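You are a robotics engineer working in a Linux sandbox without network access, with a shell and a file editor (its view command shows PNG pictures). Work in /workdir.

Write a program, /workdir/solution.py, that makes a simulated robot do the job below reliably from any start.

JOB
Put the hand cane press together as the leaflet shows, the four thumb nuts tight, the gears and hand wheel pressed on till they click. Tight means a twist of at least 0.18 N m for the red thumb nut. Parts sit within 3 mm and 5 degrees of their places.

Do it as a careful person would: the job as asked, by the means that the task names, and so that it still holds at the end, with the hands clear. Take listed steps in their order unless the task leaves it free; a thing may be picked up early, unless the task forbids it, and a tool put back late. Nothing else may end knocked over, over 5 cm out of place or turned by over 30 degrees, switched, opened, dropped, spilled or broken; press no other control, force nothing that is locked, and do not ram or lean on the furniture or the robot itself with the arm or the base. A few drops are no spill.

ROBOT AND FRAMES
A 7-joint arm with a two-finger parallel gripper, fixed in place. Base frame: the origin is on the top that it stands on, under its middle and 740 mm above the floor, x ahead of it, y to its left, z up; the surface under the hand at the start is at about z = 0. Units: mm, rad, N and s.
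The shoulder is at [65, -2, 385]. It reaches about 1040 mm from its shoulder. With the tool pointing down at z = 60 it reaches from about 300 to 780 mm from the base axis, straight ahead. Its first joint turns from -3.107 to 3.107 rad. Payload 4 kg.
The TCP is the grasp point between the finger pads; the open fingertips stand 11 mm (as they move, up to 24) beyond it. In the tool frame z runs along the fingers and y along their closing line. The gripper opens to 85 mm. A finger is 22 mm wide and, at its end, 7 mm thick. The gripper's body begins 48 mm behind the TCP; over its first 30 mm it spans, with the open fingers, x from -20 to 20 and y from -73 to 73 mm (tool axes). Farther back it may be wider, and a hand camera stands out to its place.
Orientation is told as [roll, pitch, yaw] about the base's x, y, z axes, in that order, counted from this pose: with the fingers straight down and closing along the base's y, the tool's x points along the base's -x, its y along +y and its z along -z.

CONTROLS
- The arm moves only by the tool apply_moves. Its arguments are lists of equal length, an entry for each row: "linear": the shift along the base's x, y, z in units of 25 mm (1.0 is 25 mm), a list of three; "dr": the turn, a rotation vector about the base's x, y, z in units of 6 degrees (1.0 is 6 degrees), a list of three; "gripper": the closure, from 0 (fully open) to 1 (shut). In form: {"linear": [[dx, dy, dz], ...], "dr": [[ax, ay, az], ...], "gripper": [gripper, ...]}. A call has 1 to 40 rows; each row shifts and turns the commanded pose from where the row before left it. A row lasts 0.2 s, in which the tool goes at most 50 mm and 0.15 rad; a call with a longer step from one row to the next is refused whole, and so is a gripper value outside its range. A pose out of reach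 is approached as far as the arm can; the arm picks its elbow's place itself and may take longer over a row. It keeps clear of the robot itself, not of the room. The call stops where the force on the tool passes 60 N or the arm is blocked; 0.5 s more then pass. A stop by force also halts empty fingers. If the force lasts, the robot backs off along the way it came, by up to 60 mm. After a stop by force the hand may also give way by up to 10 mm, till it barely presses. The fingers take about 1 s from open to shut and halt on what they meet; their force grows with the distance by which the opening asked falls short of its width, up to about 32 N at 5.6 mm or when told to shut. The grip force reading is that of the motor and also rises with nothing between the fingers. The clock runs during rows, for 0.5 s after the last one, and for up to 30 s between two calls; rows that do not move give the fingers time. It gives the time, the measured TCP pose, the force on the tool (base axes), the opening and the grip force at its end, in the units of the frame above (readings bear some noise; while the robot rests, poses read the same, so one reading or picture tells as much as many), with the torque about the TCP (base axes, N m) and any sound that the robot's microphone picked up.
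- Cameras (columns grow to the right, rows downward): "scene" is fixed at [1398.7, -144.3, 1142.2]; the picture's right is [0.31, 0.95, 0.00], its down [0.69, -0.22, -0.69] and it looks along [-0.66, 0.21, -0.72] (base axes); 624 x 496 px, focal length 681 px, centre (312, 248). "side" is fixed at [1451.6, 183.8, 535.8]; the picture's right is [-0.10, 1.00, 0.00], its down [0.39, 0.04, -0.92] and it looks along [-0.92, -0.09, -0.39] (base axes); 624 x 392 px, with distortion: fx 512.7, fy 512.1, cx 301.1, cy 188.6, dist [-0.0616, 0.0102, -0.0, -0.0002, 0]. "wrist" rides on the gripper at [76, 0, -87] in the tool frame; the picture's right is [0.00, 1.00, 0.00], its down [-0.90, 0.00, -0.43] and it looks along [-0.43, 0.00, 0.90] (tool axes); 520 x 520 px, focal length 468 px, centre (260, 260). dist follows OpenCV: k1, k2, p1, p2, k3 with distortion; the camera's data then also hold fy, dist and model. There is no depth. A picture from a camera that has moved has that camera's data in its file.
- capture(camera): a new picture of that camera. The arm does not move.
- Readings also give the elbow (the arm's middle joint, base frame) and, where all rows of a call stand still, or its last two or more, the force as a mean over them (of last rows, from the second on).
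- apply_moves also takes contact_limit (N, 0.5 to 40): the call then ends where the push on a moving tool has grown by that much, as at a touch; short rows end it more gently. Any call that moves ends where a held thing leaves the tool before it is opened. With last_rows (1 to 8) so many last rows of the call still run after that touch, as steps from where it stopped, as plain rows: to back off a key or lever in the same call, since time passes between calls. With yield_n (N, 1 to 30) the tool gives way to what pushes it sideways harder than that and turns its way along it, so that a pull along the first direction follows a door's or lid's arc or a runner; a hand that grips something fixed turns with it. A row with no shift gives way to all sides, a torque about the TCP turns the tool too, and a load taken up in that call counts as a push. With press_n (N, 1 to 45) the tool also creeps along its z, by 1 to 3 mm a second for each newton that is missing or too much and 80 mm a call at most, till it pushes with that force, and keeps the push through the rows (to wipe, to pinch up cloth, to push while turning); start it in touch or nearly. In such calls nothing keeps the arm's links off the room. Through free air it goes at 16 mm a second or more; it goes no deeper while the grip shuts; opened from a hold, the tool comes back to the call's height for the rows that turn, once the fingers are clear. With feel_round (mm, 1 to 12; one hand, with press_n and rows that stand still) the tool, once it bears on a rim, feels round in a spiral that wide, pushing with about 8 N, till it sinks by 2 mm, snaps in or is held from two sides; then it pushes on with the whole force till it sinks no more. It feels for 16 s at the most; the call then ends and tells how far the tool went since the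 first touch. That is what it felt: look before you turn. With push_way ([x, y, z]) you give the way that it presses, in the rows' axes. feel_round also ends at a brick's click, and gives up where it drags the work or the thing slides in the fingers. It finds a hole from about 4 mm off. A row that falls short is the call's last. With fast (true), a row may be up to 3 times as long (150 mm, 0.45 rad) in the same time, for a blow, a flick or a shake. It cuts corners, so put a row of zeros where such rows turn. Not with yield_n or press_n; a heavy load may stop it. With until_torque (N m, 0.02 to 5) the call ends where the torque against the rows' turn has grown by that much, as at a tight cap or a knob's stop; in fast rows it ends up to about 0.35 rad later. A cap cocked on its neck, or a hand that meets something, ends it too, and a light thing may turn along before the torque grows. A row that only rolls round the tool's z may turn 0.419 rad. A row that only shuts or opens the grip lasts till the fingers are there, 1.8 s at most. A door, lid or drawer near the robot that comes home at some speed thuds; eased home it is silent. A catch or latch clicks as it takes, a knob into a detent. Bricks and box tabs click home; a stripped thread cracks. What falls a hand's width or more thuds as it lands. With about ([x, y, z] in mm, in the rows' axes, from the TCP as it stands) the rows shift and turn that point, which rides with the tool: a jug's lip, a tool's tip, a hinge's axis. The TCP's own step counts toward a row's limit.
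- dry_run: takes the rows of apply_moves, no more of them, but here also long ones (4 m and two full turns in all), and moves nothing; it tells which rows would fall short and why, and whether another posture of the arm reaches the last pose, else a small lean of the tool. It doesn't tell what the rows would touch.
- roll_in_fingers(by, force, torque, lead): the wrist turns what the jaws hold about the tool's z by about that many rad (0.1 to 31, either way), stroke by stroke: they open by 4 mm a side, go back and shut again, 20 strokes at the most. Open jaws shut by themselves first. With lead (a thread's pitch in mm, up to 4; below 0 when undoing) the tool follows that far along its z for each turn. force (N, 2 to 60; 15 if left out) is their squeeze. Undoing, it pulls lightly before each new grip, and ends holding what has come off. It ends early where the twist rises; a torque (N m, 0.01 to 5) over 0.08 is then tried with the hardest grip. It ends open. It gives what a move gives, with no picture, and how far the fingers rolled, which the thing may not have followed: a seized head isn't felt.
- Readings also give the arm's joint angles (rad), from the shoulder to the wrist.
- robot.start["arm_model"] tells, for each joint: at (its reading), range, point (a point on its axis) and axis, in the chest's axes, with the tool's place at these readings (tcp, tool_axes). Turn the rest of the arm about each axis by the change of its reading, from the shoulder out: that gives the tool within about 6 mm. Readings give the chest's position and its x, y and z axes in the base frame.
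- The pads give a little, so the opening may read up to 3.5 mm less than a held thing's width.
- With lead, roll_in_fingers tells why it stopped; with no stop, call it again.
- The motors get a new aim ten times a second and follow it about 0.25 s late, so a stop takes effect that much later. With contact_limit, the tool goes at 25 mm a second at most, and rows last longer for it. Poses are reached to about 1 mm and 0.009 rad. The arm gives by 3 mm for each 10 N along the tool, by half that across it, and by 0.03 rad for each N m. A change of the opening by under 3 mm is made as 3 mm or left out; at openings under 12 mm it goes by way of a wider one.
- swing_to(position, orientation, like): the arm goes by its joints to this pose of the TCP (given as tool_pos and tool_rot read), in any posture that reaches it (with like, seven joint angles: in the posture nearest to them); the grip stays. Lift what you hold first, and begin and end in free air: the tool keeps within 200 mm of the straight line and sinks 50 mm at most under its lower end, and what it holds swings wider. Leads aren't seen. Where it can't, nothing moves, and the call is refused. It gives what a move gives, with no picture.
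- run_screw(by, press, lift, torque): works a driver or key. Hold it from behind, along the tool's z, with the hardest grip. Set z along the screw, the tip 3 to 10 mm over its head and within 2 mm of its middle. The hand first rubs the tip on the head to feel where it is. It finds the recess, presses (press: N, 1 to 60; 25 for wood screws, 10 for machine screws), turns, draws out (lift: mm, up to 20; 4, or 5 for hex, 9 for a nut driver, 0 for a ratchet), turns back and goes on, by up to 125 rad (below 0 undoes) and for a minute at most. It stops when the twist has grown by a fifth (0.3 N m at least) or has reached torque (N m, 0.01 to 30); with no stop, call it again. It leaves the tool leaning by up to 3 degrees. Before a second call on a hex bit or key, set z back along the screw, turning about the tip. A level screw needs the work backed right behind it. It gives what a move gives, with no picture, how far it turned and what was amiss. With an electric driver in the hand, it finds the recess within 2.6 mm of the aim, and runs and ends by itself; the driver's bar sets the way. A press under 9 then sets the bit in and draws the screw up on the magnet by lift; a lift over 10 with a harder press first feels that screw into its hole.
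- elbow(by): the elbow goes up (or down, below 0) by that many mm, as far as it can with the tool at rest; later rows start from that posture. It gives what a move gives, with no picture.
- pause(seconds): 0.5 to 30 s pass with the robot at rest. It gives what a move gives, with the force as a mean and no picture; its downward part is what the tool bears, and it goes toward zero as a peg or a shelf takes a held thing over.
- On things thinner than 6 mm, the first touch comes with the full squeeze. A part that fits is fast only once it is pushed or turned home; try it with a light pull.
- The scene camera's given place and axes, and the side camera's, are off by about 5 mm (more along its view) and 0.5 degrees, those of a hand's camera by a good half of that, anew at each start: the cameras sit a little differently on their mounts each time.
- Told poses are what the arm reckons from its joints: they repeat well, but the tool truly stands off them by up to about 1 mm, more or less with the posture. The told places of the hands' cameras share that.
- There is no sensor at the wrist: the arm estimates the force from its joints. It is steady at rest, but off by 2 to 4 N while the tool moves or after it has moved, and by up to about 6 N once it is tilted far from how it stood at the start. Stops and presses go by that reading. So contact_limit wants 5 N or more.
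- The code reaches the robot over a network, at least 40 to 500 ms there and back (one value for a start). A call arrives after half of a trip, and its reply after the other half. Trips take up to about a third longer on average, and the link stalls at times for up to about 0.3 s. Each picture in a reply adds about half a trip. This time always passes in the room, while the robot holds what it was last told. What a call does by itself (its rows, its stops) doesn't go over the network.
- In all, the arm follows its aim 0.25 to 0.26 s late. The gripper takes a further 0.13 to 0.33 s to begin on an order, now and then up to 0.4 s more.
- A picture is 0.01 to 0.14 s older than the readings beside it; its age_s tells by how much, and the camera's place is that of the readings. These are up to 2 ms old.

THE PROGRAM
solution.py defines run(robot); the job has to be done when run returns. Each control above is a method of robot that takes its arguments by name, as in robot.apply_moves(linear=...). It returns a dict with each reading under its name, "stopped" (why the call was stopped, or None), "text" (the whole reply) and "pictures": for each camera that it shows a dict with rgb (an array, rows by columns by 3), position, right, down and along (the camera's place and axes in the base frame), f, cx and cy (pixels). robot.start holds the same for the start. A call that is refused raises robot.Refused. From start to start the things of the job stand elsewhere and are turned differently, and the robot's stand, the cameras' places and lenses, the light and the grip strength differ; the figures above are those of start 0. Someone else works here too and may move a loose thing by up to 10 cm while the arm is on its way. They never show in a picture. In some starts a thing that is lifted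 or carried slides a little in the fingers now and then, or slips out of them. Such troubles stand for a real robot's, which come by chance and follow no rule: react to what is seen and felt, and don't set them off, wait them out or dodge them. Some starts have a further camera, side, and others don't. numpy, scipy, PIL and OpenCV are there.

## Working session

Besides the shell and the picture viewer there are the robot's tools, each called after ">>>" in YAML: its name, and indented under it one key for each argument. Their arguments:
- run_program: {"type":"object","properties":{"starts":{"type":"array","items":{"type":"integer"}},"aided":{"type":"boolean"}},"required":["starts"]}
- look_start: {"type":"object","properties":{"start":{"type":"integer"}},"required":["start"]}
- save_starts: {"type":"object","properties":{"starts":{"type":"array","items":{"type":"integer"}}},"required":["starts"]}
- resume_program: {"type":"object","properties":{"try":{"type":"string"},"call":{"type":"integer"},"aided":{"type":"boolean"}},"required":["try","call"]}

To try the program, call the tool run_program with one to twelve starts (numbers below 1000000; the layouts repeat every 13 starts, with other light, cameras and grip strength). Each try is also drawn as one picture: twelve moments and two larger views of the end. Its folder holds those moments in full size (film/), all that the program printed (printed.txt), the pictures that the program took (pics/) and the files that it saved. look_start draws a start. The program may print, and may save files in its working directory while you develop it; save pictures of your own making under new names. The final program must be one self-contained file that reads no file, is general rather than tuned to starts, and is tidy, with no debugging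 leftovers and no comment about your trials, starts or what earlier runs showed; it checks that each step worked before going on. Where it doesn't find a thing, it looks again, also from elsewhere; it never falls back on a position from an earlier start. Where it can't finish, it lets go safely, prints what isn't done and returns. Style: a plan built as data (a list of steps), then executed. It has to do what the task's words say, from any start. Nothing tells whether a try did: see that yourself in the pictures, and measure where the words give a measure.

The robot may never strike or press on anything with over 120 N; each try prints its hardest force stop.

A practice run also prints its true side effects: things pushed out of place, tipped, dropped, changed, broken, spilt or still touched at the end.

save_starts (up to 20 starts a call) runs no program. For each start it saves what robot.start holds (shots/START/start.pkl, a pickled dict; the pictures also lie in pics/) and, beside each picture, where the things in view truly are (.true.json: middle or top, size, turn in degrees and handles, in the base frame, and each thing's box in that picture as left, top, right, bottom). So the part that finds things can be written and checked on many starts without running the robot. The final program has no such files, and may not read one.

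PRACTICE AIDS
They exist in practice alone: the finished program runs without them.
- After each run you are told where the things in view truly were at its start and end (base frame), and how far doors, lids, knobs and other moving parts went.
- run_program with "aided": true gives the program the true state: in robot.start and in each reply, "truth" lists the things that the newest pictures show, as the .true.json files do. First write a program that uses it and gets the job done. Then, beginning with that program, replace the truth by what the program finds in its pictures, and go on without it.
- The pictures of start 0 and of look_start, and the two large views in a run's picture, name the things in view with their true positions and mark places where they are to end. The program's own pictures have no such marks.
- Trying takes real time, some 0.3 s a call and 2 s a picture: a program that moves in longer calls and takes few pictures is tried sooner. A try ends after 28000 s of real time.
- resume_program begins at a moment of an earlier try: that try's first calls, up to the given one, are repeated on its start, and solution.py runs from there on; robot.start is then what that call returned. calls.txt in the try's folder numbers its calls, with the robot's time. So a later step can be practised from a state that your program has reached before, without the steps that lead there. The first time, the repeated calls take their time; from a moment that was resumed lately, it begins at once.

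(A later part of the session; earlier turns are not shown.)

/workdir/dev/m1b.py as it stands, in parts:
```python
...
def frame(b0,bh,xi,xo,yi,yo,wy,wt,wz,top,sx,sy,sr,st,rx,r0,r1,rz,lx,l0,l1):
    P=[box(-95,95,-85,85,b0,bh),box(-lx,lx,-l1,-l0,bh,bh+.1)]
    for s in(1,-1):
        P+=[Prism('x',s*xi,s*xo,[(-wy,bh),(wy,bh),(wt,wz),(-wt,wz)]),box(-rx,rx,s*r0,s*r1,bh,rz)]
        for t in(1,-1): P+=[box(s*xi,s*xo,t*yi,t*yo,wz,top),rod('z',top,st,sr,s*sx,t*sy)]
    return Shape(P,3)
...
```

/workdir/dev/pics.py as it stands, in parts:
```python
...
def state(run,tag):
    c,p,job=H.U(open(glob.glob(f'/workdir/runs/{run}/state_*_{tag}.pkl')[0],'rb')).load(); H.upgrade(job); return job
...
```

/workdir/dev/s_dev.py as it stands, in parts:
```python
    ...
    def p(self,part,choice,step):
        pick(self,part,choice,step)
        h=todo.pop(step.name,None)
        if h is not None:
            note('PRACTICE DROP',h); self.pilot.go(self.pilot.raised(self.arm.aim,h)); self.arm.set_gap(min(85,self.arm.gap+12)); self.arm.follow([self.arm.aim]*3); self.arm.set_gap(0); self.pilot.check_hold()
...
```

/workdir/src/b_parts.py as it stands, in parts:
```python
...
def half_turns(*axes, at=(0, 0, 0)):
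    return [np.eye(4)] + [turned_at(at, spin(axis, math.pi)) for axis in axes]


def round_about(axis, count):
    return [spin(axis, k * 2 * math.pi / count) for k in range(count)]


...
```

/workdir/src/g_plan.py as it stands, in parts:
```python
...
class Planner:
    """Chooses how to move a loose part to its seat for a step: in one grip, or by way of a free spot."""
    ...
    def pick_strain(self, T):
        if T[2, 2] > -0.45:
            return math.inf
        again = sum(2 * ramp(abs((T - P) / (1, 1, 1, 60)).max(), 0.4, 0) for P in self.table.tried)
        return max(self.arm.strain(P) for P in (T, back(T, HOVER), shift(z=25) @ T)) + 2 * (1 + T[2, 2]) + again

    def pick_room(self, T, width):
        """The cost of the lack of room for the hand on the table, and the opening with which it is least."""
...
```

```bash
cd /workdir; cat dev/pics.py dev/t_fallen.py dev/harness.py dev/build.py dev/par.sh dev/t_plan.py; ls runs/032_start9 | head -40
```

```text
"""views from a run's pics folder"""
import sys,json,glob,os; sys.path.insert(0,'/workdir/dev')
import harness as H
from harness import *
from PIL import Image
class S:
    log=open('/dev/null','w'); n=0
H.SPY=S()
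def state(run,tag):
    c,p,job=H.U(open(glob.glob(f'/workdir/runs/{run}/state_*_{tag}.pkl')[0],'rb')).load(); H.upgrade(job); return job
def view(run,n,job,gap=None):
    b=f'/workdir/runs/{run}/pics/{n:03d}_wrist'; d=json.load(open(b+'.json')); d['rgb']=np.array(Image.open(b+'.png').convert('RGB'))
    v=View(d,job.eyes.mount,None,job.eyes.white); v.tool=v.told@inverse(job.eyes.lens)
    if gap is not None: v.hand=Body(fingers(round(gap)),v.tool)
    return v
def captures(run,frm):
    t=open(f'/workdir/runs/{run}/log.txt').read(); t=t[t.index(frm):]
    return [int(l.split()[0][1:]) for l in t.split('\n') if 'capture' in l]
def picmap(run):
    cs=[int(l.split()[0][1:]) for l in open(f'/workdir/runs/{run}/log.txt') if "capture  {'camera': 'wrist'" in l]
    fs=sorted(int(os.path.basename(f).split('_')[0]) for f in glob.glob(f'/workdir/runs/{run}/pics/*_wrist.png'))
    return dict(zip(cs[::-1],[f for f in fs if f>0][::-1]))
from pics import *
t0=time.time()
run='028_start31'; job=state(run,'18'); m=picmap(run); t=job.table
print(len(GRIPS[WHEEL]),len(WHEEL.rests))
vs=[view(run,m[c],job,85) for c in (1047,1050)]
w=[p for p in t.loose if p.kind is WHEEL][0]; t.loose=[]
t.seated={s.name:Body(s.kind,s.seat) for s in PLAN[:18]}
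f=c_vision.search({WHEEL:1},vs,np.array([227,354,11.]),30,t.bodies(),t.boards); print(f[0].rating,eul(f[0].T),f[0].T[2,:3],time.time()-t0)
t.loose=f; pl=Planner(job.pilot,f[0],PLAN[18]); c=pl.direct(); print(c.cost,time.time()-t0); c=pl.relay(); print(c.cost,time.time()-t0, c.grip and (f[0].T@c.grip.T)[:3].round(2), c.grip and (c.target@c.grip.T)[:3].round(2))
cv2.imwrite('/workdir/v/a.png',np.hstack([draw(v,f,size=520) for v in vs])[:,:,::-1])
"""dev wrapper: imports src, pickles state per step, saves overlays."""
import os; os.environ['OPENBLAS_NUM_THREADS']='1'
import sys,pickle,copyreg,glob,time,traceback
sys.path[:0]=['/workdir/src','/workdir/dev']
import a_geom,b_parts,c_vision,d_arm,e_world,f_eyes,g_plan,h_job
from h_job import *
sys.modules['g_job']=h_job
from vis import draw,eul
import cv2
KINDS={k.name:k for k in vars(b_parts).values() if isinstance(k,Kind)}
def kind_by_name(n): return KINDS[n]
copyreg.pickle(Kind,lambda k:(kind_by_name,(k.name,)))
class Spy:
    def __init__(s,r): s.r=r; s.start=r.start; s.Refused=r.Refused; s.n=0; s.clock=r.start.get('clock',0); s.log=open('log.txt','w',buffering=1)
    def __getattr__(s,name):
        f=getattr(s.r,name)
        def g(**k):
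            o=f(**k); s.n+=1
            if 'clock' in o: s.clock=o['clock']
            opts={a:b for a,b in k.items() if a not in('linear','dr','gripper','position','orientation','like')}
            extra={a:b for a,b in o.items() if a not in ('stopped','text','clock','tool_pos','tool_rot','ft_force','ft_torque','finger_gap','finger_force','joint angles','elbow','chest position','chest axes','truth','pictures') and 'joints allow' not in a}
            s.log.write(f"#{s.n} t{s.clock} {name} {len(k.get('linear',[])) or ''} {opts or ''} "+(f"p{o['tool_pos']} f{o['ft_force']} gap{o['finger_gap']}/{o['finger_force']} J{o['joint angles'][2]},{o['joint angles'][6]} {o['stopped'] or ''} {extra or ''}" if 'tool_pos' in o else '')+'\n')
            if name not in('apply_moves','capture','swing_to') or 'feel_round' in k or 'press_n' in k: s.log.write('    '+' | '.join(l for l in o['text'].split('\n') if l.split(':')[0] not in o)[:600]+'\n')
            return o
        return g
SPY=None
def note(*a):
    SPY.log.write('  > '+' '.join(str(x) for x in a)+'\n')
def show(name,views,bodies,crop=None,others=()):
    ims=[draw(v,bodies,crop,size=520 if crop is None else 360,others=others) for v in views]
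    if ims: cv2.imwrite(f'o{SPY.n:03d}_{name.replace(" ","_")}.jpg',np.hstack(ims)[:,:,::-1])
class P(pickle.Pickler):
    def persistent_id(s,o): return 'robot' if o is SPY else None
class U(pickle.Unpickler):
    def persistent_load(s,p): return SPY
    def find_class(s,m,n): return getattr(SPY,'Refused',KeyError) if n=='Refused' else super().find_class(m,n)
def save(job,tag):
    job.arm.reply={k:v for k,v in job.arm.reply.items() if k!='pictures'}
    with open(f'state_{SPY.n:03d}_{tag}.pkl','wb') as f: P(f).dump((job.arm.reply['clock'],job.arm.reply['tool_pos'],job))
    note('STATE',tag)
def restore(start):
    for fn in sorted(glob.glob('/workdir/runs/*/state_*.pkl'),key=os.path.getmtime,reverse=True):
        try: c,p,job=U(open(fn,'rb')).load()
        except Exception: continue
        if abs(c-start['clock'])<20 and norm(np.subtract(p,start['tool_pos']))<1.5:
            print('resumed',fn[14:]); upgrade(job); job.arm.read(start); return job
    raise SystemExit('no state')
def spy(robot):
    global SPY
    SPY=Spy(robot); return SPY
_search=c_vision.search
def search_logged(wanted,views,*a,**k):
    t=time.process_time(); r=_search(wanted,views,*a,**k)
    note('search',[(b.kind.name,round(float(b.rating),2),eul(b.T).tolist()) for b in r] or ('NONE',[k.name for k in wanted]),f'{time.process_time()-t:.1f}s')
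    if len(views)<=2 and wanted: show(next(iter(wanted)).name,views,r,r[0] if len(r)==1 else None)
    return r
f_eyes.search=search_logged
h_job.note=f_eyes.note=e_world.note=note; h_job.show=f_eyes.show=show

def upgrade(job):
    t=job.table
    if not hasattr(t,'berths'):
        w=[p for p in t.loose if p.kind is WHEEL]
        for p in t.loose:
            if p.kind in(BRASS_GEAR,BLACK_GEAR) and w: p.T=p.kind.same_way(p.T,w[0].T)
        t.berths={p.kind:p.T for p in t.loose if p.kind in RACKS}
    if not hasattr(t,'tried'): t.tried=[]
    job.troubles=(Trouble,getattr(SPY,'Refused',KeyError))
    if not hasattr(job,'parted'): job.parted=None; job.fast=False
    if t.seated and not all(k in [s.name for s in PLAN] for k in t.seated): t.seated={s.name:b for s,b in zip(PLAN,t.seated.values())}
    if not hasattr(job,'lost_at'): job.lost_at=None
    if not hasattr(job,'taken'): job.taken=None
    if not hasattr(job.arm,'clicked'): job.arm.clicked=False
"""Concatenates src into one file, without the note()/show() lines."""
import glob,re,sys,ast
HEAD='''"""Puts the hand cane press together as its leaflet shows.

The parts are found by fitting models of their edges to pictures of the wrist camera. PLAN lists the steps. For each
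one the Job takes the part, regrips it by way of a free spot if need be, mounts it by sight and touch, and checks the
seat. After any trouble it frees the hand, looks at the table anew and tries the step again.
"""
'''
out=[HEAD]
for fn in sorted(glob.glob('/workdir/src/?_*.py')):
    lines=[l for l in open(fn).read().split('\n') if not l.endswith('# part') and not re.match(r'\s*(note|show)\(',l)]
    out.append('\n'.join(lines).strip('\n')+'\n')
s=out[0]+'\n'+'\n\n'.join(out[1:])
ast.parse(s); assert not re.search(r'\b(note|show)\(',s)
open(sys.argv[1] if len(sys.argv)>1 else '/workdir/final.py','w').write(s)
print(len(s.split('\n')),'lines; longest',max(map(len,s.split('\n'))))
export OMP_NUM_THREADS=1 OPENBLAS_NUM_THREADS=1; python3 $1 6 7 8 9 10 12 > /tmp/o2 2>&1 & python3 $1 0 1 2 3 4 5; wait; cat /tmp/o2
import os; os.environ['OPENBLAS_NUM_THREADS']='1'
import sys,pickle,time; sys.path[:0]=['/workdir/src','/workdir/dev']
from g_plan import *
import b_parts
KINDS={k.name:k for k in vars(b_parts).values() if isinstance(k,Kind)}
from sheet import load,LS
LEAF={0:(385.2,-54.9,139.7),2:(467.2,136.9,53.4),4:(425.8,138.8,42.5),5:(175,414,91.9),6:(179.8,430.4,97.9),7:(390.8,120.5,48.8),8:(182.4,326.1,90.1),9:(379.5,124.6,51.5),10:(411.6,-127,-.3)}
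class R: pass
def mk(L):
    r=R(); r.start=load(L)['start']; t=Table(); j=Pilot(Arm(r),t)
    bs,bo=pickle.load(open(f'/workdir/data/found{L}.pkl','rb'))
    t.frame=Body(FRAME,bs[0][1]); t.boards=[Body(BOARD,T) for T in bo]; t.loose=[Body(KINDS[n],T) for n,T in bs[1:]]; t.level=0
    if L in LEAF: t.fixtures.append(Body(LEAFLET,shift(*LEAF[L][:2])@spin(Z,LEAF[L][2]*RAD)))
    if L==1: t.fixtures.append(Body(LEAFLET,t.frame.T@spin(Z,-112.4*RAD)@spin(Z,-.3*RAD)@shift(81,171)))
    w=[p for p in t.loose if p.kind is WHEEL][0]
    for p in t.loose:
        if p.kind in(BRASS_GEAR,BLACK_GEAR): p.T=p.kind.same_way(p.T,w.T)
        elif p.kind.ends is not None: p.T=p.kind.same_way(p.T,tip_onto(Z, unit(Z + sum(downhill(p.middle, 60, t.boards)) / 2)))
    t.berths={p.kind:p.T for p in t.loose if p.kind in RACKS}
    t.fixtures+=[Body(RACKS[p.kind],level(p.T)) for p in t.loose if p.kind in RACKS]
    return j
def tl(T): return f"{math.degrees(math.acos(min(1,-T[2,2]))):.0f}"
if __name__=='__main__':
  for L in map(int,sys.argv[1:]):
    j=mk(L); t=j.table; out=[]; t0=time.time()
    for st in PLAN:
        t1=time.time(); s=st.name[:3]
        p=min((p for p in t.loose if p.kind is st.kind),key=lambda p:Planner(j,p,st).direct().cost)
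        for n in range(4):
            pl=Planner(j,p,st); c=pl.direct()
            if c.cost<5: break
            r=pl.relay(most=c.cost-2)
            if not r.grip: break
            s+=f" R[{c.cost:.0f}>{r.cost:.1f}:{tl(p.T@r.grip.T)},{tl(r.target@r.grip.T)} lean{pl.lean(p.T)/RAD:.0f}>{pl.lean(r.target)/RAD:.0f}]"; p.T=r.target
        out.append(s+f" {c.cost:.1f}"+(f"({tl(p.T@c.grip.T)},{tl(c.target@c.grip.T)})" if c.grip and c.cost>2 else '')+(f"<{time.time()-t1:.0f}s>" if time.time()-t1>4 else '')+' |')
        t.loose.remove(p); t.seated[st.name]=Body(st.kind,st.seat)
    print(L,*out,round(time.time()-t0),flush=True)
calls.txt
film
film.png
log.txt
o009_brass_gear.jpg
o009_hand_wheel.jpg
o066_brass_gear.jpg
o079_carried.jpg
o092_brass_gear.jpg
o105_sight.jpg
o108_sight.jpg
o111_depth.jpg
o115_depth.jpg
o126_check.jpg
o172_brass_gear.jpg
o186_carried.jpg
o197_brass_gear.jpg
o210_sight.jpg
o213_sight.jpg
o216_depth.jpg
o229_check.jpg
o239_black_gear.jpg
o296_black_gear.jpg
o296_hand_wheel.jpg
o307_sight.jpg
o310_sight.jpg
o313_depth.jpg
o325_check.jpg
o333_hand_wheel.jpg
o389_hand_wheel.jpg
o426_hand_wheel.jpg
o463_hand_wheel.jpg
o500_hand_wheel.jpg
o537_hand_wheel.jpg
o574_hand_wheel.jpg
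o611_hand_wheel.jpg
o648_hand_wheel.jpg
pics
printed.txt
solution.py
```

```bash
cd /workdir/dev; cat > t_fallen2.py <<'E'
from pics import *
t0=time.time()
run='032_start9'; job=state(run,'end'); t=job.table
w=[p for p in t.loose if p.kind is WHEEL][0]
print(w.T.round(2)); print('berth',t.berths[WHEEL].round(2)); print('frame',t.frame.T.round(2))
pl=Planner(job.pilot,w,PLAN[18])
G=GRIPS[WHEEL]
st=np.array([pl.pick_strain(w.T@g.T) for g in G])
print(len(G),(st<math.inf).sum())
ok=[]
for g,s in zip(G,st):
    if s<math.inf:
        r=pl.pick_room(w.T@g.T,g.width)
        if r[0]<math.inf: ok.append((g,s,r))
print(len(ok),time.time()-t0)
b=t.berths[WHEEL]
for g,s,r in ok[:200]:
    o=[]
    for turn in half_turns(Z,at=b[:3,3]):
        for k,sp in enumerate(round_about(X,1)):
            T=turn@b@sp@g.T
            o.append((round(T[2,2],2),round(pl.pick_strain(T),1)))
    print(g.mounts,g.T[:3,3].round(0),g.T[:3,2].round(2),round(s,1),round(r[0],1),o)
E
python3 t_fallen2.py | head -80
```

```text
[[  0.12  -0.93   0.35 862.89]
 [  0.12   0.36   0.92 155.46]
 [ -0.98  -0.07   0.16  24.24]
 [  0.     0.     0.     1.  ]]
berth [[  0.7   -0.71  -0.   891.42]
 [  0.71   0.7   -0.   212.43]
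 [  0.    -0.     1.    65.5 ]
 [  0.     0.     0.     1.  ]]
frame [[  0.75   0.66   0.   578.  ]
 [ -0.66   0.75   0.    23.7 ]
 [  0.     0.     1.     0.  ]
 [  0.     0.     0.     1.  ]]
584 62
42 1.554574966430664
False [-20. -39. -35.] [ 0.94 -0.21  0.27] 0.9 0.0 [(np.float64(0.27), inf), (np.float64(0.27), inf)]
False [-20. -39. -35.] [ 0.94 -0.21  0.27] 0.9 0.0 [(np.float64(0.27), inf), (np.float64(0.27), inf)]
False [-19. -37. -37.] [ 0.87 -0.3   0.4 ] 0.5 0.0 [(np.float64(0.4), inf), (np.float64(0.4), inf)]
False [-19. -37. -37.] [ 0.87 -0.3   0.4 ] 0.5 0.0 [(np.float64(0.4), inf), (np.float64(0.4), inf)]
False [-18. -35. -39.] [ 0.77 -0.39  0.51] 0.7 3.9 [(np.float64(0.51), inf), (np.float64(0.51), inf)]
False [-18. -35. -39.] [ 0.77 -0.39  0.51] 0.7 3.9 [(np.float64(0.51), inf), (np.float64(0.51), inf)]
False [-20. -34. -40.] [ 0.94 -0.24  0.24] 0.3 0.0 [(np.float64(0.24), inf), (np.float64(0.24), inf)]
False [-20. -34. -40.] [ 0.94 -0.24  0.24] 0.3 0.0 [(np.float64(0.24), inf), (np.float64(0.24), inf)]
False [-19. -32. -42.] [ 0.87 -0.35  0.35] 1.0 0.0 [(np.float64(0.35), inf), (np.float64(0.35), inf)]
False [-19. -32. -42.] [ 0.87 -0.35  0.35] 1.0 0.0 [(np.float64(0.35), inf), (np.float64(0.35), inf)]
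False [-20. -30. -43.] [ 0.98 -0.14  0.11] 2.0 0.0 [(np.float64(0.11), inf), (np.float64(0.11), inf)]
False [-20. -30. -43.] [ 0.98 -0.14  0.11] 3.5 0.0 [(np.float64(0.11), inf), (np.float64(0.11), inf)]
False [-20. -28. -44.] [ 0.94 -0.27  0.21] 0.3 0.0 [(np.float64(0.21), inf), (np.float64(0.21), inf)]
False [-20. -28. -44.] [ 0.94 -0.27  0.21] 1.0 0.0 [(np.float64(0.21), inf), (np.float64(0.21), inf)]
False [-20.  32. -41.] [1. 0. 0.] 1.8 0.5 [(np.float64(0.0), inf), (np.float64(0.0), inf)]
False [-20.  32. -41.] [1. 0. 0.] 1.8 0.5 [(np.float64(0.0), inf), (np.float64(0.0), inf)]
False [-20.  33. -40.] [ 0.98 -0.14 -0.11] 0.8 0.5 [(np.float64(-0.1), inf), (np.float64(-0.1), inf)]
False [-20.  33. -40.] [ 0.98 -0.14 -0.11] 0.8 0.5 [(np.float64(-0.1), inf), (np.float64(-0.1), inf)]
False [-20.  35. -39.] [ 0.94 -0.27 -0.21] 0.1 3.1 [(np.float64(-0.21), inf), (np.float64(-0.21), inf)]
False [-20.  35. -39.] [ 0.94 -0.27 -0.21] 0.1 3.1 [(np.float64(-0.21), inf), (np.float64(-0.21), inf)]
False [-20.  37. -37.] [1. 0. 0.] 1.7 1.4 [(np.float64(0.0), inf), (np.float64(0.0), inf)]
False [-20.  37. -37.] [1. 0. 0.] 1.7 1.4 [(np.float64(0.0), inf), (np.float64(0.0), inf)]
False [-20.  38. -35.] [ 0.98 -0.12 -0.12] 1.0 1.3 [(np.float64(-0.12), inf), (np.float64(-0.12), inf)]
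False [-20.  38. -35.] [ 0.98 -0.12 -0.12] 1.0 1.3 [(np.float64(-0.12), inf), (np.float64(-0.12), inf)]
False [-20.  40. -34.] [ 0.94 -0.24 -0.24] 0.7 1.4 [(np.float64(-0.24), inf), (np.float64(-0.24), inf)]
False [-20.  40. -34.] [ 0.94 -0.24 -0.24] 0.7 1.4 [(np.float64(-0.24), inf), (np.float64(-0.24), inf)]
False [-19.  42. -32.] [ 0.87 -0.35 -0.35] 0.9 6.2 [(np.float64(-0.35), inf), (np.float64(-0.35), inf)]
False [-19.  42. -32.] [ 0.87 -0.35 -0.35] 0.9 6.2 [(np.float64(-0.35), inf), (np.float64(-0.35), inf)]
False [-20.  44.  28.] [ 0.94 -0.21  0.27] 0.3 0.0 [(np.float64(0.27), inf), (np.float64(0.27), inf)]
False [-20.  44.  28.] [ 0.94 -0.21  0.27] 0.3 0.0 [(np.float64(0.27), inf), (np.float64(0.27), inf)]
False [-20.  43.  30.] [ 0.98 -0.11  0.14] 1.4 0.0 [(np.float64(0.14), inf), (np.float64(0.14), inf)]
False [-20.  43.  30.] [ 0.98 -0.11  0.14] 0.7 0.0 [(np.float64(0.14), inf), (np.float64(0.14), inf)]
False [-19.  42.  32.] [ 0.87 -0.35  0.35] 1.8 0.0 [(np.float64(0.35), inf), (np.float64(0.35), inf)]
False [-19.  42.  32.] [ 0.87 -0.35  0.35] 1.8 0.0 [(np.float64(0.35), inf), (np.float64(0.35), inf)]
False [-20.  40.  34.] [ 0.94 -0.24  0.24] 0.8 0.0 [(np.float64(0.24), inf), (np.float64(0.24), inf)]
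False [-20.  40.  34.] [ 0.94 -0.24  0.24] 0.3 0.0 [(np.float64(0.24), inf), (np.float64(0.24), inf)]
False [-20.  38.  35.] [ 0.98 -0.12  0.12] 2.3 0.0 [(np.float64(0.12), inf), (np.float64(0.12), inf)]
False [-20.  38.  35.] [ 0.98 -0.12  0.12] 0.9 0.0 [(np.float64(0.12), inf), (np.float64(0.12), inf)]
False [-20.  35.  39.] [ 0.94 -0.27  0.21] 1.8 0.0 [(np.float64(0.21), inf), (np.float64(0.21), inf)]
False [-20.  35.  39.] [ 0.94 -0.27  0.21] 0.3 0.0 [(np.float64(0.21), inf), (np.float64(0.21), inf)]
False [-20.  33.  40.] [ 0.98 -0.14  0.11] 3.2 0.0 [(np.float64(0.11), inf), (np.float64(0.11), inf)]
False [-20.  33.  40.] [ 0.98 -0.14  0.11] 1.2 0.0 [(np.float64(0.11), inf), (np.float64(0.11), inf)]
```

View /workdir/runs/032_start9/o389_hand_wheel.jpg

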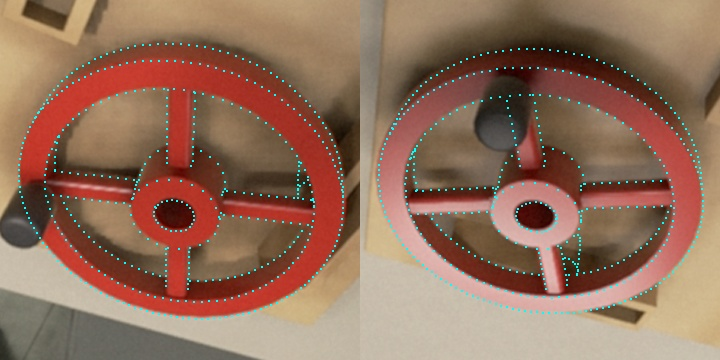

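```bash
cd /workdir; cat src/c_vision.py
```

```text
from b_parts import *  # part

# -------------------------------------------------------------------- vision


# How much a pixel is of each colour, from log(red / green), log(green / blue) and
# log(brightness), all taken against the table's colour, and from the edges around it.
TINTS = {
    "red": lambda rg, gb, light, busy: ramp(rg - 0.3 * np.maximum(gb, 0), 0.25, 0.5),
    "green": lambda rg, gb, light, busy: ramp(rg, -0.15, -0.3) * ramp(gb, -0.14, -0.04),
    "blue": lambda rg, gb, light, busy: ramp(rg, -0.08, -0.18) * ramp(gb, -0.1, -0.18),
    "brass": lambda rg, gb, light, busy: ramp(gb, 0.33, 0.5) * ramp(rg, -0.05, 0.05) * ramp(rg - 0.3 * gb, 0.4, 0.25),
    "wood": lambda rg, gb, light, busy: (ramp(gb, 0.07, 0.15) * ramp(gb, 0.5, 0.36) * ramp(rg, 0.0, 0.06)
                                         * ramp(rg, 0.35, 0.25) * ramp(light, -0.9, -0.6)),
    "black": lambda rg, gb, light, busy: ramp(light, -0.4, -0.8) * ramp(abs(rg), 0.25, 0.15) * ramp(gb, 0.3, 0.18),
    "white": lambda rg, gb, light, busy: (ramp(light, -1.0, -0.65) * ramp(gb, 0.17, 0.09) * ramp(abs(rg), 0.14, 0.08)
                                          * np.maximum(0.2 + 0.6 * busy, ramp(light - cv2.blur(np.maximum(light, -0.15), (81, 81)), 0.08, 0.2))),
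    "steel": lambda rg, gb, light, busy: (ramp(gb, 0.12, 0.04) * ramp(gb, -0.24, -0.16) * ramp(abs(rg), 0.2, 0.12)
                                          * (0.2 + 0.4 * busy + 0.4 * ramp(rg + gb, -0.03, -0.09))),
    "print": lambda rg, gb, light, busy: busy * ramp(gb, 0.2, 0.1) * ramp(light, -1.2, -0.6),
}


def tone_of(light):
    """Light on a scale on which the camera's grain is alike in dark and bright places."""
    return 16 * np.sqrt(light + 6)


def way_of(directions):
    """Which of the eight edge maps belongs to each direction in the picture."""
    return np.rint(np.arctan2(directions[..., 1], directions[..., 0]) * 8 / math.pi).astype(int) % 8


class View:
    """One picture with its camera, and maps of its edges and colours."""

    def __init__(self, picture, mount=np.eye(4), hand=None, white=None):
        axes = Rotation.from_matrix(np.c_[picture["right"], picture["down"], picture["along"]]).as_matrix()
        self.told = pose(picture["position"], axes)
        self.camera = self.told @ mount
        self.hand = hand
        self.slack = 1.0
        self.focal = picture["f"]
        self.centre = np.array([picture["cx"], picture["cy"]]) - 0.5
        self.rgb = np.asarray(picture["rgb"], np.uint8)
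        self.size = np.array(self.rgb.shape[1::-1])
        self.light = cv2.GaussianBlur(np.float32(self.rgb), (0, 0), 0.7)
        self.white = self.usual_white() if white is None else white
        self.maps = {}

    def usual_white(self):
        """A first guess at the table's colour: that of the bright and plain pixels within the arm's reach."""
        uv = np.mgrid[0:self.size[0]:4, 0:self.size[1]:4].reshape(2, -1).T
        near = uv[norm(self.ground(uv, 0)[:, :2], axis=1) < 900]
        colours = self.rgb[near[:, 1], near[:, 0]] if len(near) > 100 else self.rgb.reshape(-1, 3)
        bright = colours[colours[:, 2] >= np.percentile(colours[:, 2], 70)]
        return np.median(bright, 0)

    def kept(self, key, make):
        if key not in self.maps:
            self.maps[key] = make()
        return self.maps[key]

    def tint(self, colour):
        """How much each pixel is of a colour, from 0 to 1."""
        def make():
            r, g, b = np.log((cv2.GaussianBlur(self.light, (0, 0), 0.5) + 8) / np.float32(self.white + 8)).transpose(2, 0, 1)
            return np.float16(TINTS[colour](r - g, g - b, g, self.busy()))
        return self.kept(colour, make)

    def slopes(self):
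        """The strength of the edges across each of eight directions, in per cent."""
        def make():
            du, dv = (cv2.Sobel(tone_of(self.light), -1, *way, scale=0.125) for way in ((1, 0), (0, 1)))
            uu, uv, vv = (du * du).sum(2), (du * dv).sum(2), (dv * dv).sum(2)
            strength, way = np.sqrt(uu + vv), np.arctan2(2 * uv, uu - vv)
            strength = ramp(strength / (strength + 8), 0.2, 0.8)
            return np.uint8([100 * strength * np.maximum(np.cos(way - k * math.pi / 4), 0) ** 1.5 for k in range(8)])
        return self.kept("slopes", make)

    def busy(self):
        """How near each pixel is to edges, from 0 to 1."""
        return self.kept("busy", lambda: ramp(cv2.GaussianBlur(np.float32(self.slopes().max(0)), (0, 0), 5), 2, 12))

    def grain(self, slack):
        """The edge maps, spread by so many pixels, with less worth where edges run every way."""
        def make():
            disc = cv2.getStructuringElement(cv2.MORPH_ELLIPSE, (2 * slack + 1,) * 2)
            maps = np.array([cv2.GaussianBlur(cv2.dilate(m, disc), (0, 0), 0.6 * slack) for m in self.slopes()])
            return np.int8(maps - maps.sum(0, np.int16) // 16)
        return self.kept(slack, make)

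    def cells(self, uv):
        """The rows and columns nearest to places in the picture."""
        uv = np.clip(uv + 0.5, 0, self.size - 1).astype(np.intp)
        return uv[..., 1], uv[..., 0]

    @property
    def eye(self):
        return self.camera[:3, 3]

    def pixels(self, points):
        q = carry(inverse(self.camera), points)
        return q[..., :2] / np.maximum(q[..., 2:], 1) * self.focal + self.centre

    def ground(self, pixels, height):
        """Where the rays through the pixels meet a level plane."""
        rays = np.c_[(np.reshape(pixels, (-1, 2)) - self.centre) / self.focal, np.ones(np.size(pixels) // 2)]
        rays = rays @ self.camera[:3, :3].T
        return self.eye + rays * ((height - self.eye[2]) / np.minimum(rays[:, 2:], -0.05))

    def shows(self, points, others=(), border=4):
        """Which points are in the picture and not hidden by the hand or by other bodies."""
        uv = self.pixels(points)
        seen = ((uv > border) & (uv < self.size - 1 - border)).all(1)
        for body in [*others, *filter(None, [self.hand])]:
            if seen.any() and body.may_block(points[seen], self.eye):
                local = inverse(body.T)
                seen[seen] = ~body.kind.shape.blocks(carry(local, points[seen]), carry(local, self.eye))
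        return seen

    def edge_peaks(self, uv, normals, reach):
        """Offsets and strengths of the edges that cross lines of so many pixels either way."""
        steps = np.arange(-reach - 1, reach + 1.01, 0.5)
        profile = 0
        for aside in (-1.5, 0, 1.5):
            line = uv[:, None] + normals[:, None] * steps[:, None] + normals[:, None, ::-1] * (-aside, aside)
            profile = profile + cv2.remap(self.light, line.astype(np.float32), None, cv2.INTER_LINEAR,
                                          borderMode=cv2.BORDER_REPLICATE) / 3
        slope = norm(profile[:, 2:] - profile[:, :-2], axis=2)
        before, here, after = slope[:, :-2], slope[:, 1:-1], slope[:, 2:]
        tone = tone_of(profile)
        contrast = norm(tone[:, 3:-1] - tone[:, 1:-3], axis=2)
        peak = (here >= before) & (here > after) & (contrast > 2)
        finer = 0.25 * (after - before) / np.maximum(2 * here - after - before, 1e-6)
        return steps[2:-2] + np.where(peak, finer, 0), np.where(peak, contrast / (contrast + 10), 0)

    def edge_points(self, shape, T, others=(), most=600):
        """The edge points that should show: their indices, their places in the camera's axes,
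        the outward normals of their planes of sight, and which of them are on the outline."""
        local = inverse(self.camera) @ T
        k, outline = shape.seen_from(inverse(local)[:3, 3])
        q = carry(local, shape.points[k])
        planes = np.cross(q, shape.tangents[k] @ local[:3, :3].T)
        planes[(planes @ local[:3, :3] * shape.faces[k].sum(1)).sum(1) < 0] *= -1
        width = norm(planes[:, :2], axis=1)
        keep = np.flatnonzero((width > 0.25 * q[:, 2]) & self.shows(carry(T, shape.lifted[k]), others))
        if len(keep) > most:
            keep = keep[np.linspace(0, len(keep) - 1, most).astype(int)]
        return k[keep], q[keep], planes[keep] / width[keep, None], outline[keep]


class Body:
    """A thing of some kind at a pose."""

    def __init__(self, kind, T, rating=0.0):
        self.kind, self.T, self.rating = kind, T, rating

    @property
    def middle(self):
        return carry(self.T, self.kind.shape.middle)

    def may_block(self, points, eye, margin=0.0):
        rays, to_middle = points - eye, self.middle - eye
        nearest = rays * np.clip(rays @ to_middle / (rays ** 2).sum(1), 0, 1)[:, None]
        return (norm(nearest - to_middle, axis=1) < self.kind.shape.radius + margin).any()


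def fit(shape, guess, views, spread, reaches=(8, 5, 3, 2), others=(), mount_spread=None):
    """The pose near a guess at which the shape's edges lie on those of the pictures, and that pose
    as each picture has it (the arm tells a camera's place to about a millimetre only).

    spread is a square root of the guess's covariance, in the shape's own axes. With mount_spread the
    camera's place on the hand is fitted too, and the views are changed to match.
    """
    T, count = guess, len(views)
    slips = np.zeros((count, 3))
    slack = [0.001 if count == 1 else view.slack * (0.2 + 0.002 * norm(view.eye - guess[:3, 3])) for view in views]
    sigmas = np.r_[np.ones(6), np.full(6, 1e-6) if mount_spread is None else mount_spread, np.repeat(slack, 3)]
    trust = np.diag(sigmas ** -2.0)
    trust[:6, :6] = np.linalg.inv(spread @ spread.T)
    for reach in reaches:
        rows = []
        for n, view in enumerate(views):
            k, q, planes, _ = view.edge_points(shape, pose(slips[n]) @ T, others)
            if len(k) > 5:
                slope = planes * view.focal / q[:, 2:]
                own = slope @ (inverse(view.camera) @ T)[:3, :3]
                jacobian = np.c_[own, np.cross(shape.points[k], own), -slope, -np.cross(q, slope), np.zeros((len(k), 3 * count))]
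                jacobian[:, 12 + 3 * n:15 + 3 * n] = slope @ view.camera[:3, :3].T
                found = view.edge_peaks(q[:, :2] / q[:, 2:] * view.focal + view.centre, planes[:, :2], reach)
                rows.append((jacobian, *found, np.full((len(k), 1), min(0.5, 60 / len(k)))))
        if not rows:
            break
        jacobian, places, strengths, weights = (np.vstack(part) for part in zip(*rows))
        remount = np.zeros(6) if mount_spread is None else offset(views[0].camera, views[0].told)
        pull = trust @ np.r_[offset(T, guess), remount, -slips.ravel()]
        step = np.zeros(len(pull))
        for blur in np.geomspace(reach / 2, max(reach / 5, 0.6), 6):
            votes = strengths * np.exp(-0.5 * ((places - (jacobian @ step)[:, None]) / blur) ** 2)
            total = votes.sum(1)
            weighted = jacobian * (weights[:, 0] * total / (total + 0.15) / blur ** 2)[:, None]
            step = np.linalg.solve(weighted.T @ jacobian + trust,
                                   weighted.T @ ((votes * places).sum(1) / (total + 1e-9)) + pull)
        T = nudge(T, step[:6])
        slips += step[12:].reshape(-1, 3)
        if mount_spread is not None:
            for view in views:
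                view.camera = nudge(view.camera, step[6:12])
    return T, [pose(slip) @ T for slip in slips]


def spread_of(T, shifts, turns, centre=(0, 0, 0), axes=np.eye(3)):
    """Leeway along and about the given axes (base frame), through a point of the shape, as fit takes it."""
    local = T[:3, :3].T @ axes
    lever = np.cross(centre, local.T).T
    return np.block([[local * shifts, lever * turns], [np.zeros((3, 3)), local * turns]])


def rate(kind, poses, views, others=(), enough=None):
    """How well the pictures bear out a thing at its pose in each: about 1 if it is there, under 0.5 if not.

    The rating is cut where the shares of the thing that show in the pictures add up to less than enough.
    """
    shape = kind.shape
    total, weight = 0.0, 0.0
    for T, view in zip(poses, views):
        k, q, planes, outline = view.edge_points(shape, T, others)
        filling = carry(T, shape.filling)
        filling = filling[view.shows(filling, others)]
        if len(k) < 12 or len(filling) < 5 or not outline.any():
            continue
        uv, normals, scale = q[:, :2] / q[:, 2:] * view.focal + view.centre, planes[:, :2], view.focal / q[:, 2].mean()
        places, strengths = view.edge_peaks(uv, normals, 3)
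        near = np.exp(-0.5 * (places / max(0.9, 0.45 * scale)) ** 2)
        edges = np.average((ramp(strengths, 0.1, 0.5) * near).max(1), weights=1 + outline)
        tint = view.tint(kind.colour)
        around = (uv + normals * (3 + scale))[outline]
        colour = tint[view.cells(view.pixels(filling))].mean() - 0.6 * tint[view.cells(around)].mean()
        if kind.colour == "white":
            inside, outside = (np.percentile(view.light[(*view.cells(at), 2)], 60) + 8 for at in (view.pixels(filling), around))
            colour = max(colour, 0.5 * ramp(inside / outside, 1.15, 1.5))
        if kind.ribs:
            along = view.pixels(carry(T, X)) - view.pixels(T[:3, 3])
            ribbed = view.slopes()[(way_of(along), *view.cells(view.pixels(filling)))].mean()
            colour -= 0.5 * ramp(kind.ribs * (ribbed - 5.5), 2.5, -2.5)
        share = len(filling) / len(shape.filling)
        total += share * (0.8 * edges + 0.5 * colour)
        weight += share
    return total / max(weight, enough or (0.3 if len(views) == 1 else 1.25))


def beyond_boards(points, boards):
    """How far outside the nearest board each point is; below 0 over a board."""
    beyond = np.full(len(points), 1e4)
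    for board in boards:
        beyond = np.minimum(beyond, (abs(carry(inverse(board.T), points)[:, :2]) - BOARD_HALF).max(1))
    return beyond


def floor_height(points, boards):
    return BOARD_TOP * (beyond_boards(points, boards) < 0)


def rise(shape, T, boards, moves=np.zeros((1, 1, 3))):
    """How far a shape has to rise, after each of the moves, to just touch the table or a board."""
    points = carry(T, shape.points)
    points = points[points[:, 2] < points[:, 2].min() + BOARD_TOP]
    points = points[np.argsort(points[:, 2])][::1 + len(points) // 60] + moves
    return (floor_height(points.reshape(-1, 3), boards).reshape(len(moves), -1) - points[..., 2]).max(1)


def downhill(place, radius, boards):
    """The level directions in which a thing at a place could lean off a board's edge."""
    ways = []
    for board in boards:
        local = carry(inverse(board.T), place)[:2]
        beyond = abs(local) - BOARD_HALF
        if beyond.max() < radius + 5:
            ways += [board.T[:3, k] * np.sign(local[k]) for k in (0, 1) if beyond[k] > -8]
    return ways + [unit(sum(ways))] if len(ways) == 2 else ways


def seeds(kind, views, centre, span, others, boards):
    """Places around a centre where the pictures show the kind's colour, the likeliest first."""
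    step = max(3.0, kind.shape.radius / 12)
    line = np.arange(-span, span + 1, step)
    grid = np.stack(np.meshgrid(line + centre[0], line + centre[1], [np.ptp(kind.shape.corners[:, 2]) / 2 + 5]), -1).reshape(-1, 3)
    heat, weight = np.zeros(len(grid)), np.full(len(grid), 0.05)
    for view in views:
        seen = view.shows(grid)
        tint = view.tint(kind.colour)[view.cells(view.pixels(grid))] * seen
        lit = np.flatnonzero(tint > 0.05)
        if len(lit):
            taken = lit[~view.shows(view.ground(view.pixels(grid[lit]), 0), others)]
            tint[taken], seen[taken] = 0, False
        heat += tint
        weight += 0.15 + 0.85 * seen
    heat = (heat / weight).reshape(len(line), -1) ** 1.5
    heat = sum(share * cv2.GaussianBlur(heat, (0, 0), size * kind.shape.radius / step) for share, size in ((1, 0.3), (-0.8, 1)))
    width = 2 * round(0.4 * kind.shape.radius / step) + 1
    peaks = np.flatnonzero((heat == cv2.dilate(heat, np.ones((width, width)))) & (heat > 0.04))
    nearness = ramp(beyond_boards(grid[peaks], boards), 120, -10)
    return grid[peaks[np.argsort(-heat.ravel()[peaks] * (0.15 + nearness ** 2))]]


def ways_to_lie(kind, place, boards):
    leans = [spin(np.cross(Z, way), tilt) for way in downhill(place, kind.shape.radius, boards) for tilt in kind.tilts]
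    return kind.rests + [lean @ rest for lean in leans for rest in kind.rests if kind is not NUT or rest[2, 2] > 0.99]


def scan(kind, views, seed, turns, others, boards, keep=5):
    """Of the given turns and the places near a seed, the few that match the pictures best."""
    shape = kind.shape
    step = max(2.0, shape.radius / 16)
    line = np.arange(-8, 9) * step
    moves = np.stack(np.meshgrid(line, line, [0]), -1).reshape(-1, 1, 3)
    near = [[body for body in others if body.may_block(seed[None], view.eye, shape.radius)] for view in views]
    on_edge = abs(beyond_boards(seed[None], boards)[0]) < shape.radius + line[-1]
    guesses = []
    for turn in turns:
        T = pose(seed) @ turn @ pose(-shape.middle)
        T = shift(z=rise(shape, T, boards)[0]) @ T
        if on_edge:
            moves[:, 0, 2] = rise(shape, T, boards, moves * (1, 1, 0))
        score, weight = np.zeros(len(moves)), 0.0
        for view, blockers in zip(views, near):
            filling = carry(T, shape.filling[:30])
            filling = filling[view.shows(filling, blockers)]
            if len(filling) < 6:
                continue
            k, q, planes, outline = view.edge_points(shape, T, blockers, most=70)
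            if outline.sum() < 5:
                continue
            slack = max(1, round(0.7 * step * view.focal / q[:, 2].mean()))
            uv = view.pixels(carry(T, shape.points[k]) + moves)
            tint = view.tint(kind.colour)
            score += len(filling) / 30 * (
                0.01 * view.grain(slack)[(way_of(planes), *view.cells(uv))].mean(1)
                + 0.5 * tint[view.cells(view.pixels(filling + moves))].mean(1)
                - 0.4 * tint[view.cells(uv[:, outline] + planes[outline, :2] * (2 + 1.5 * slack))].mean(1))
            weight += len(filling) / 30
        guesses.append((score.max() / max(weight, 1.5), pose(moves[score.argmax(), 0]) @ T))
    guesses.sort(key=lambda guess: -guess[0])
    usual = [guess for guess in guesses[keep:] if guess[1][2, 2] > 0.8]
    return [T for _, T in guesses[:keep] + usual[:2]]


def reaches_for(error, place, views):
    """Ever shorter ranges, in pixels, in which to seek the edges of a thing that is known to so many mm."""
    first = np.clip(max(error * view.focal / norm(place - view.eye) for view in views), 4, 24)
    return np.rint(np.geomspace(first, 2, 2 + round(2 * math.log(first / 2))))


def refine(kind, guess, views, others, boards):
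    """A body fitted to the pictures from a rough guess; it lies level unless it is on a board's edge."""
    shape = kind.shape
    middle = carry(guess, shape.middle)
    leans = kind.tilts and (abs(guess[2, :3]).max() < 0.98 or downhill(middle, shape.radius, boards))
    tilt = 0.15 if leans else 0.3 / shape.radius
    spread = spread_of(guess, [shape.radius / 4, shape.radius / 4, 3 if leans else 1.5], [tilt, tilt, 0.2], shape.middle)
    T, poses = fit(shape, guess, views, spread, reaches_for(max(3.5, shape.radius / 14), middle, views), others)
    return Body(kind, T, rate(kind, poses, views, others))


def candidates(kind, views, centre, span, others, boards, count, turns, patience):
    """Bodies fitted at one seed after another, till enough of them are sure."""
    found, sure = [], []
    for k, seed in enumerate(seeds(kind, views, centre, span, others, boards)[:count + patience]):
        if len(sure) >= count and k > count:
            break
        guesses = scan(kind, views, seed, turns(kind, seed, boards), others, boards)
        best = max((refine(kind, T, views, others, boards) for T in guesses), key=lambda body: body.rating)
        found.append(best)
        if best.rating > 0.85 and not any(overlap(best, body) for body in sure):
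            sure.append(best)
    return found


def overlap(one, other):
    """Whether two bodies claim the same room."""
    small, large = sorted((one, other), key=lambda body: body.kind.shape.radius)
    points = carry(inverse(large.T) @ small.T, small.kind.shape.filling)
    corners = large.kind.shape.corners
    return ((points > corners.min(0)) & (points < corners.max(0))).all(1).mean() > 0.25


def search(wanted, views, centre, span, others=(), boards=(), least=0.55, turns=ways_to_lie, patience=14):
    """The things that the pictures show around a centre, the surest first; wanted tells how many of each kind."""
    found = [body for kind, count in wanted.items()
             for body in candidates(kind, views, centre, span, others, boards, count, turns, patience)]
    best, rivals = [], [body for body in others if body.kind in wanted or body.kind.ribs]
    for body in sorted(found, key=lambda body: -body.rating):
        room = sum(other.kind is body.kind for other in best) < wanted[body.kind]
        if room and body.rating > least and not any(overlap(body, other) for other in best + rivals):
            best.append(body)
    missing = Counter(wanted) - Counter(body.kind for body in best)
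    if best and missing:
        best += search(missing, views, centre, span, [*others, *best], boards, least, turns, patience)
    return best
```

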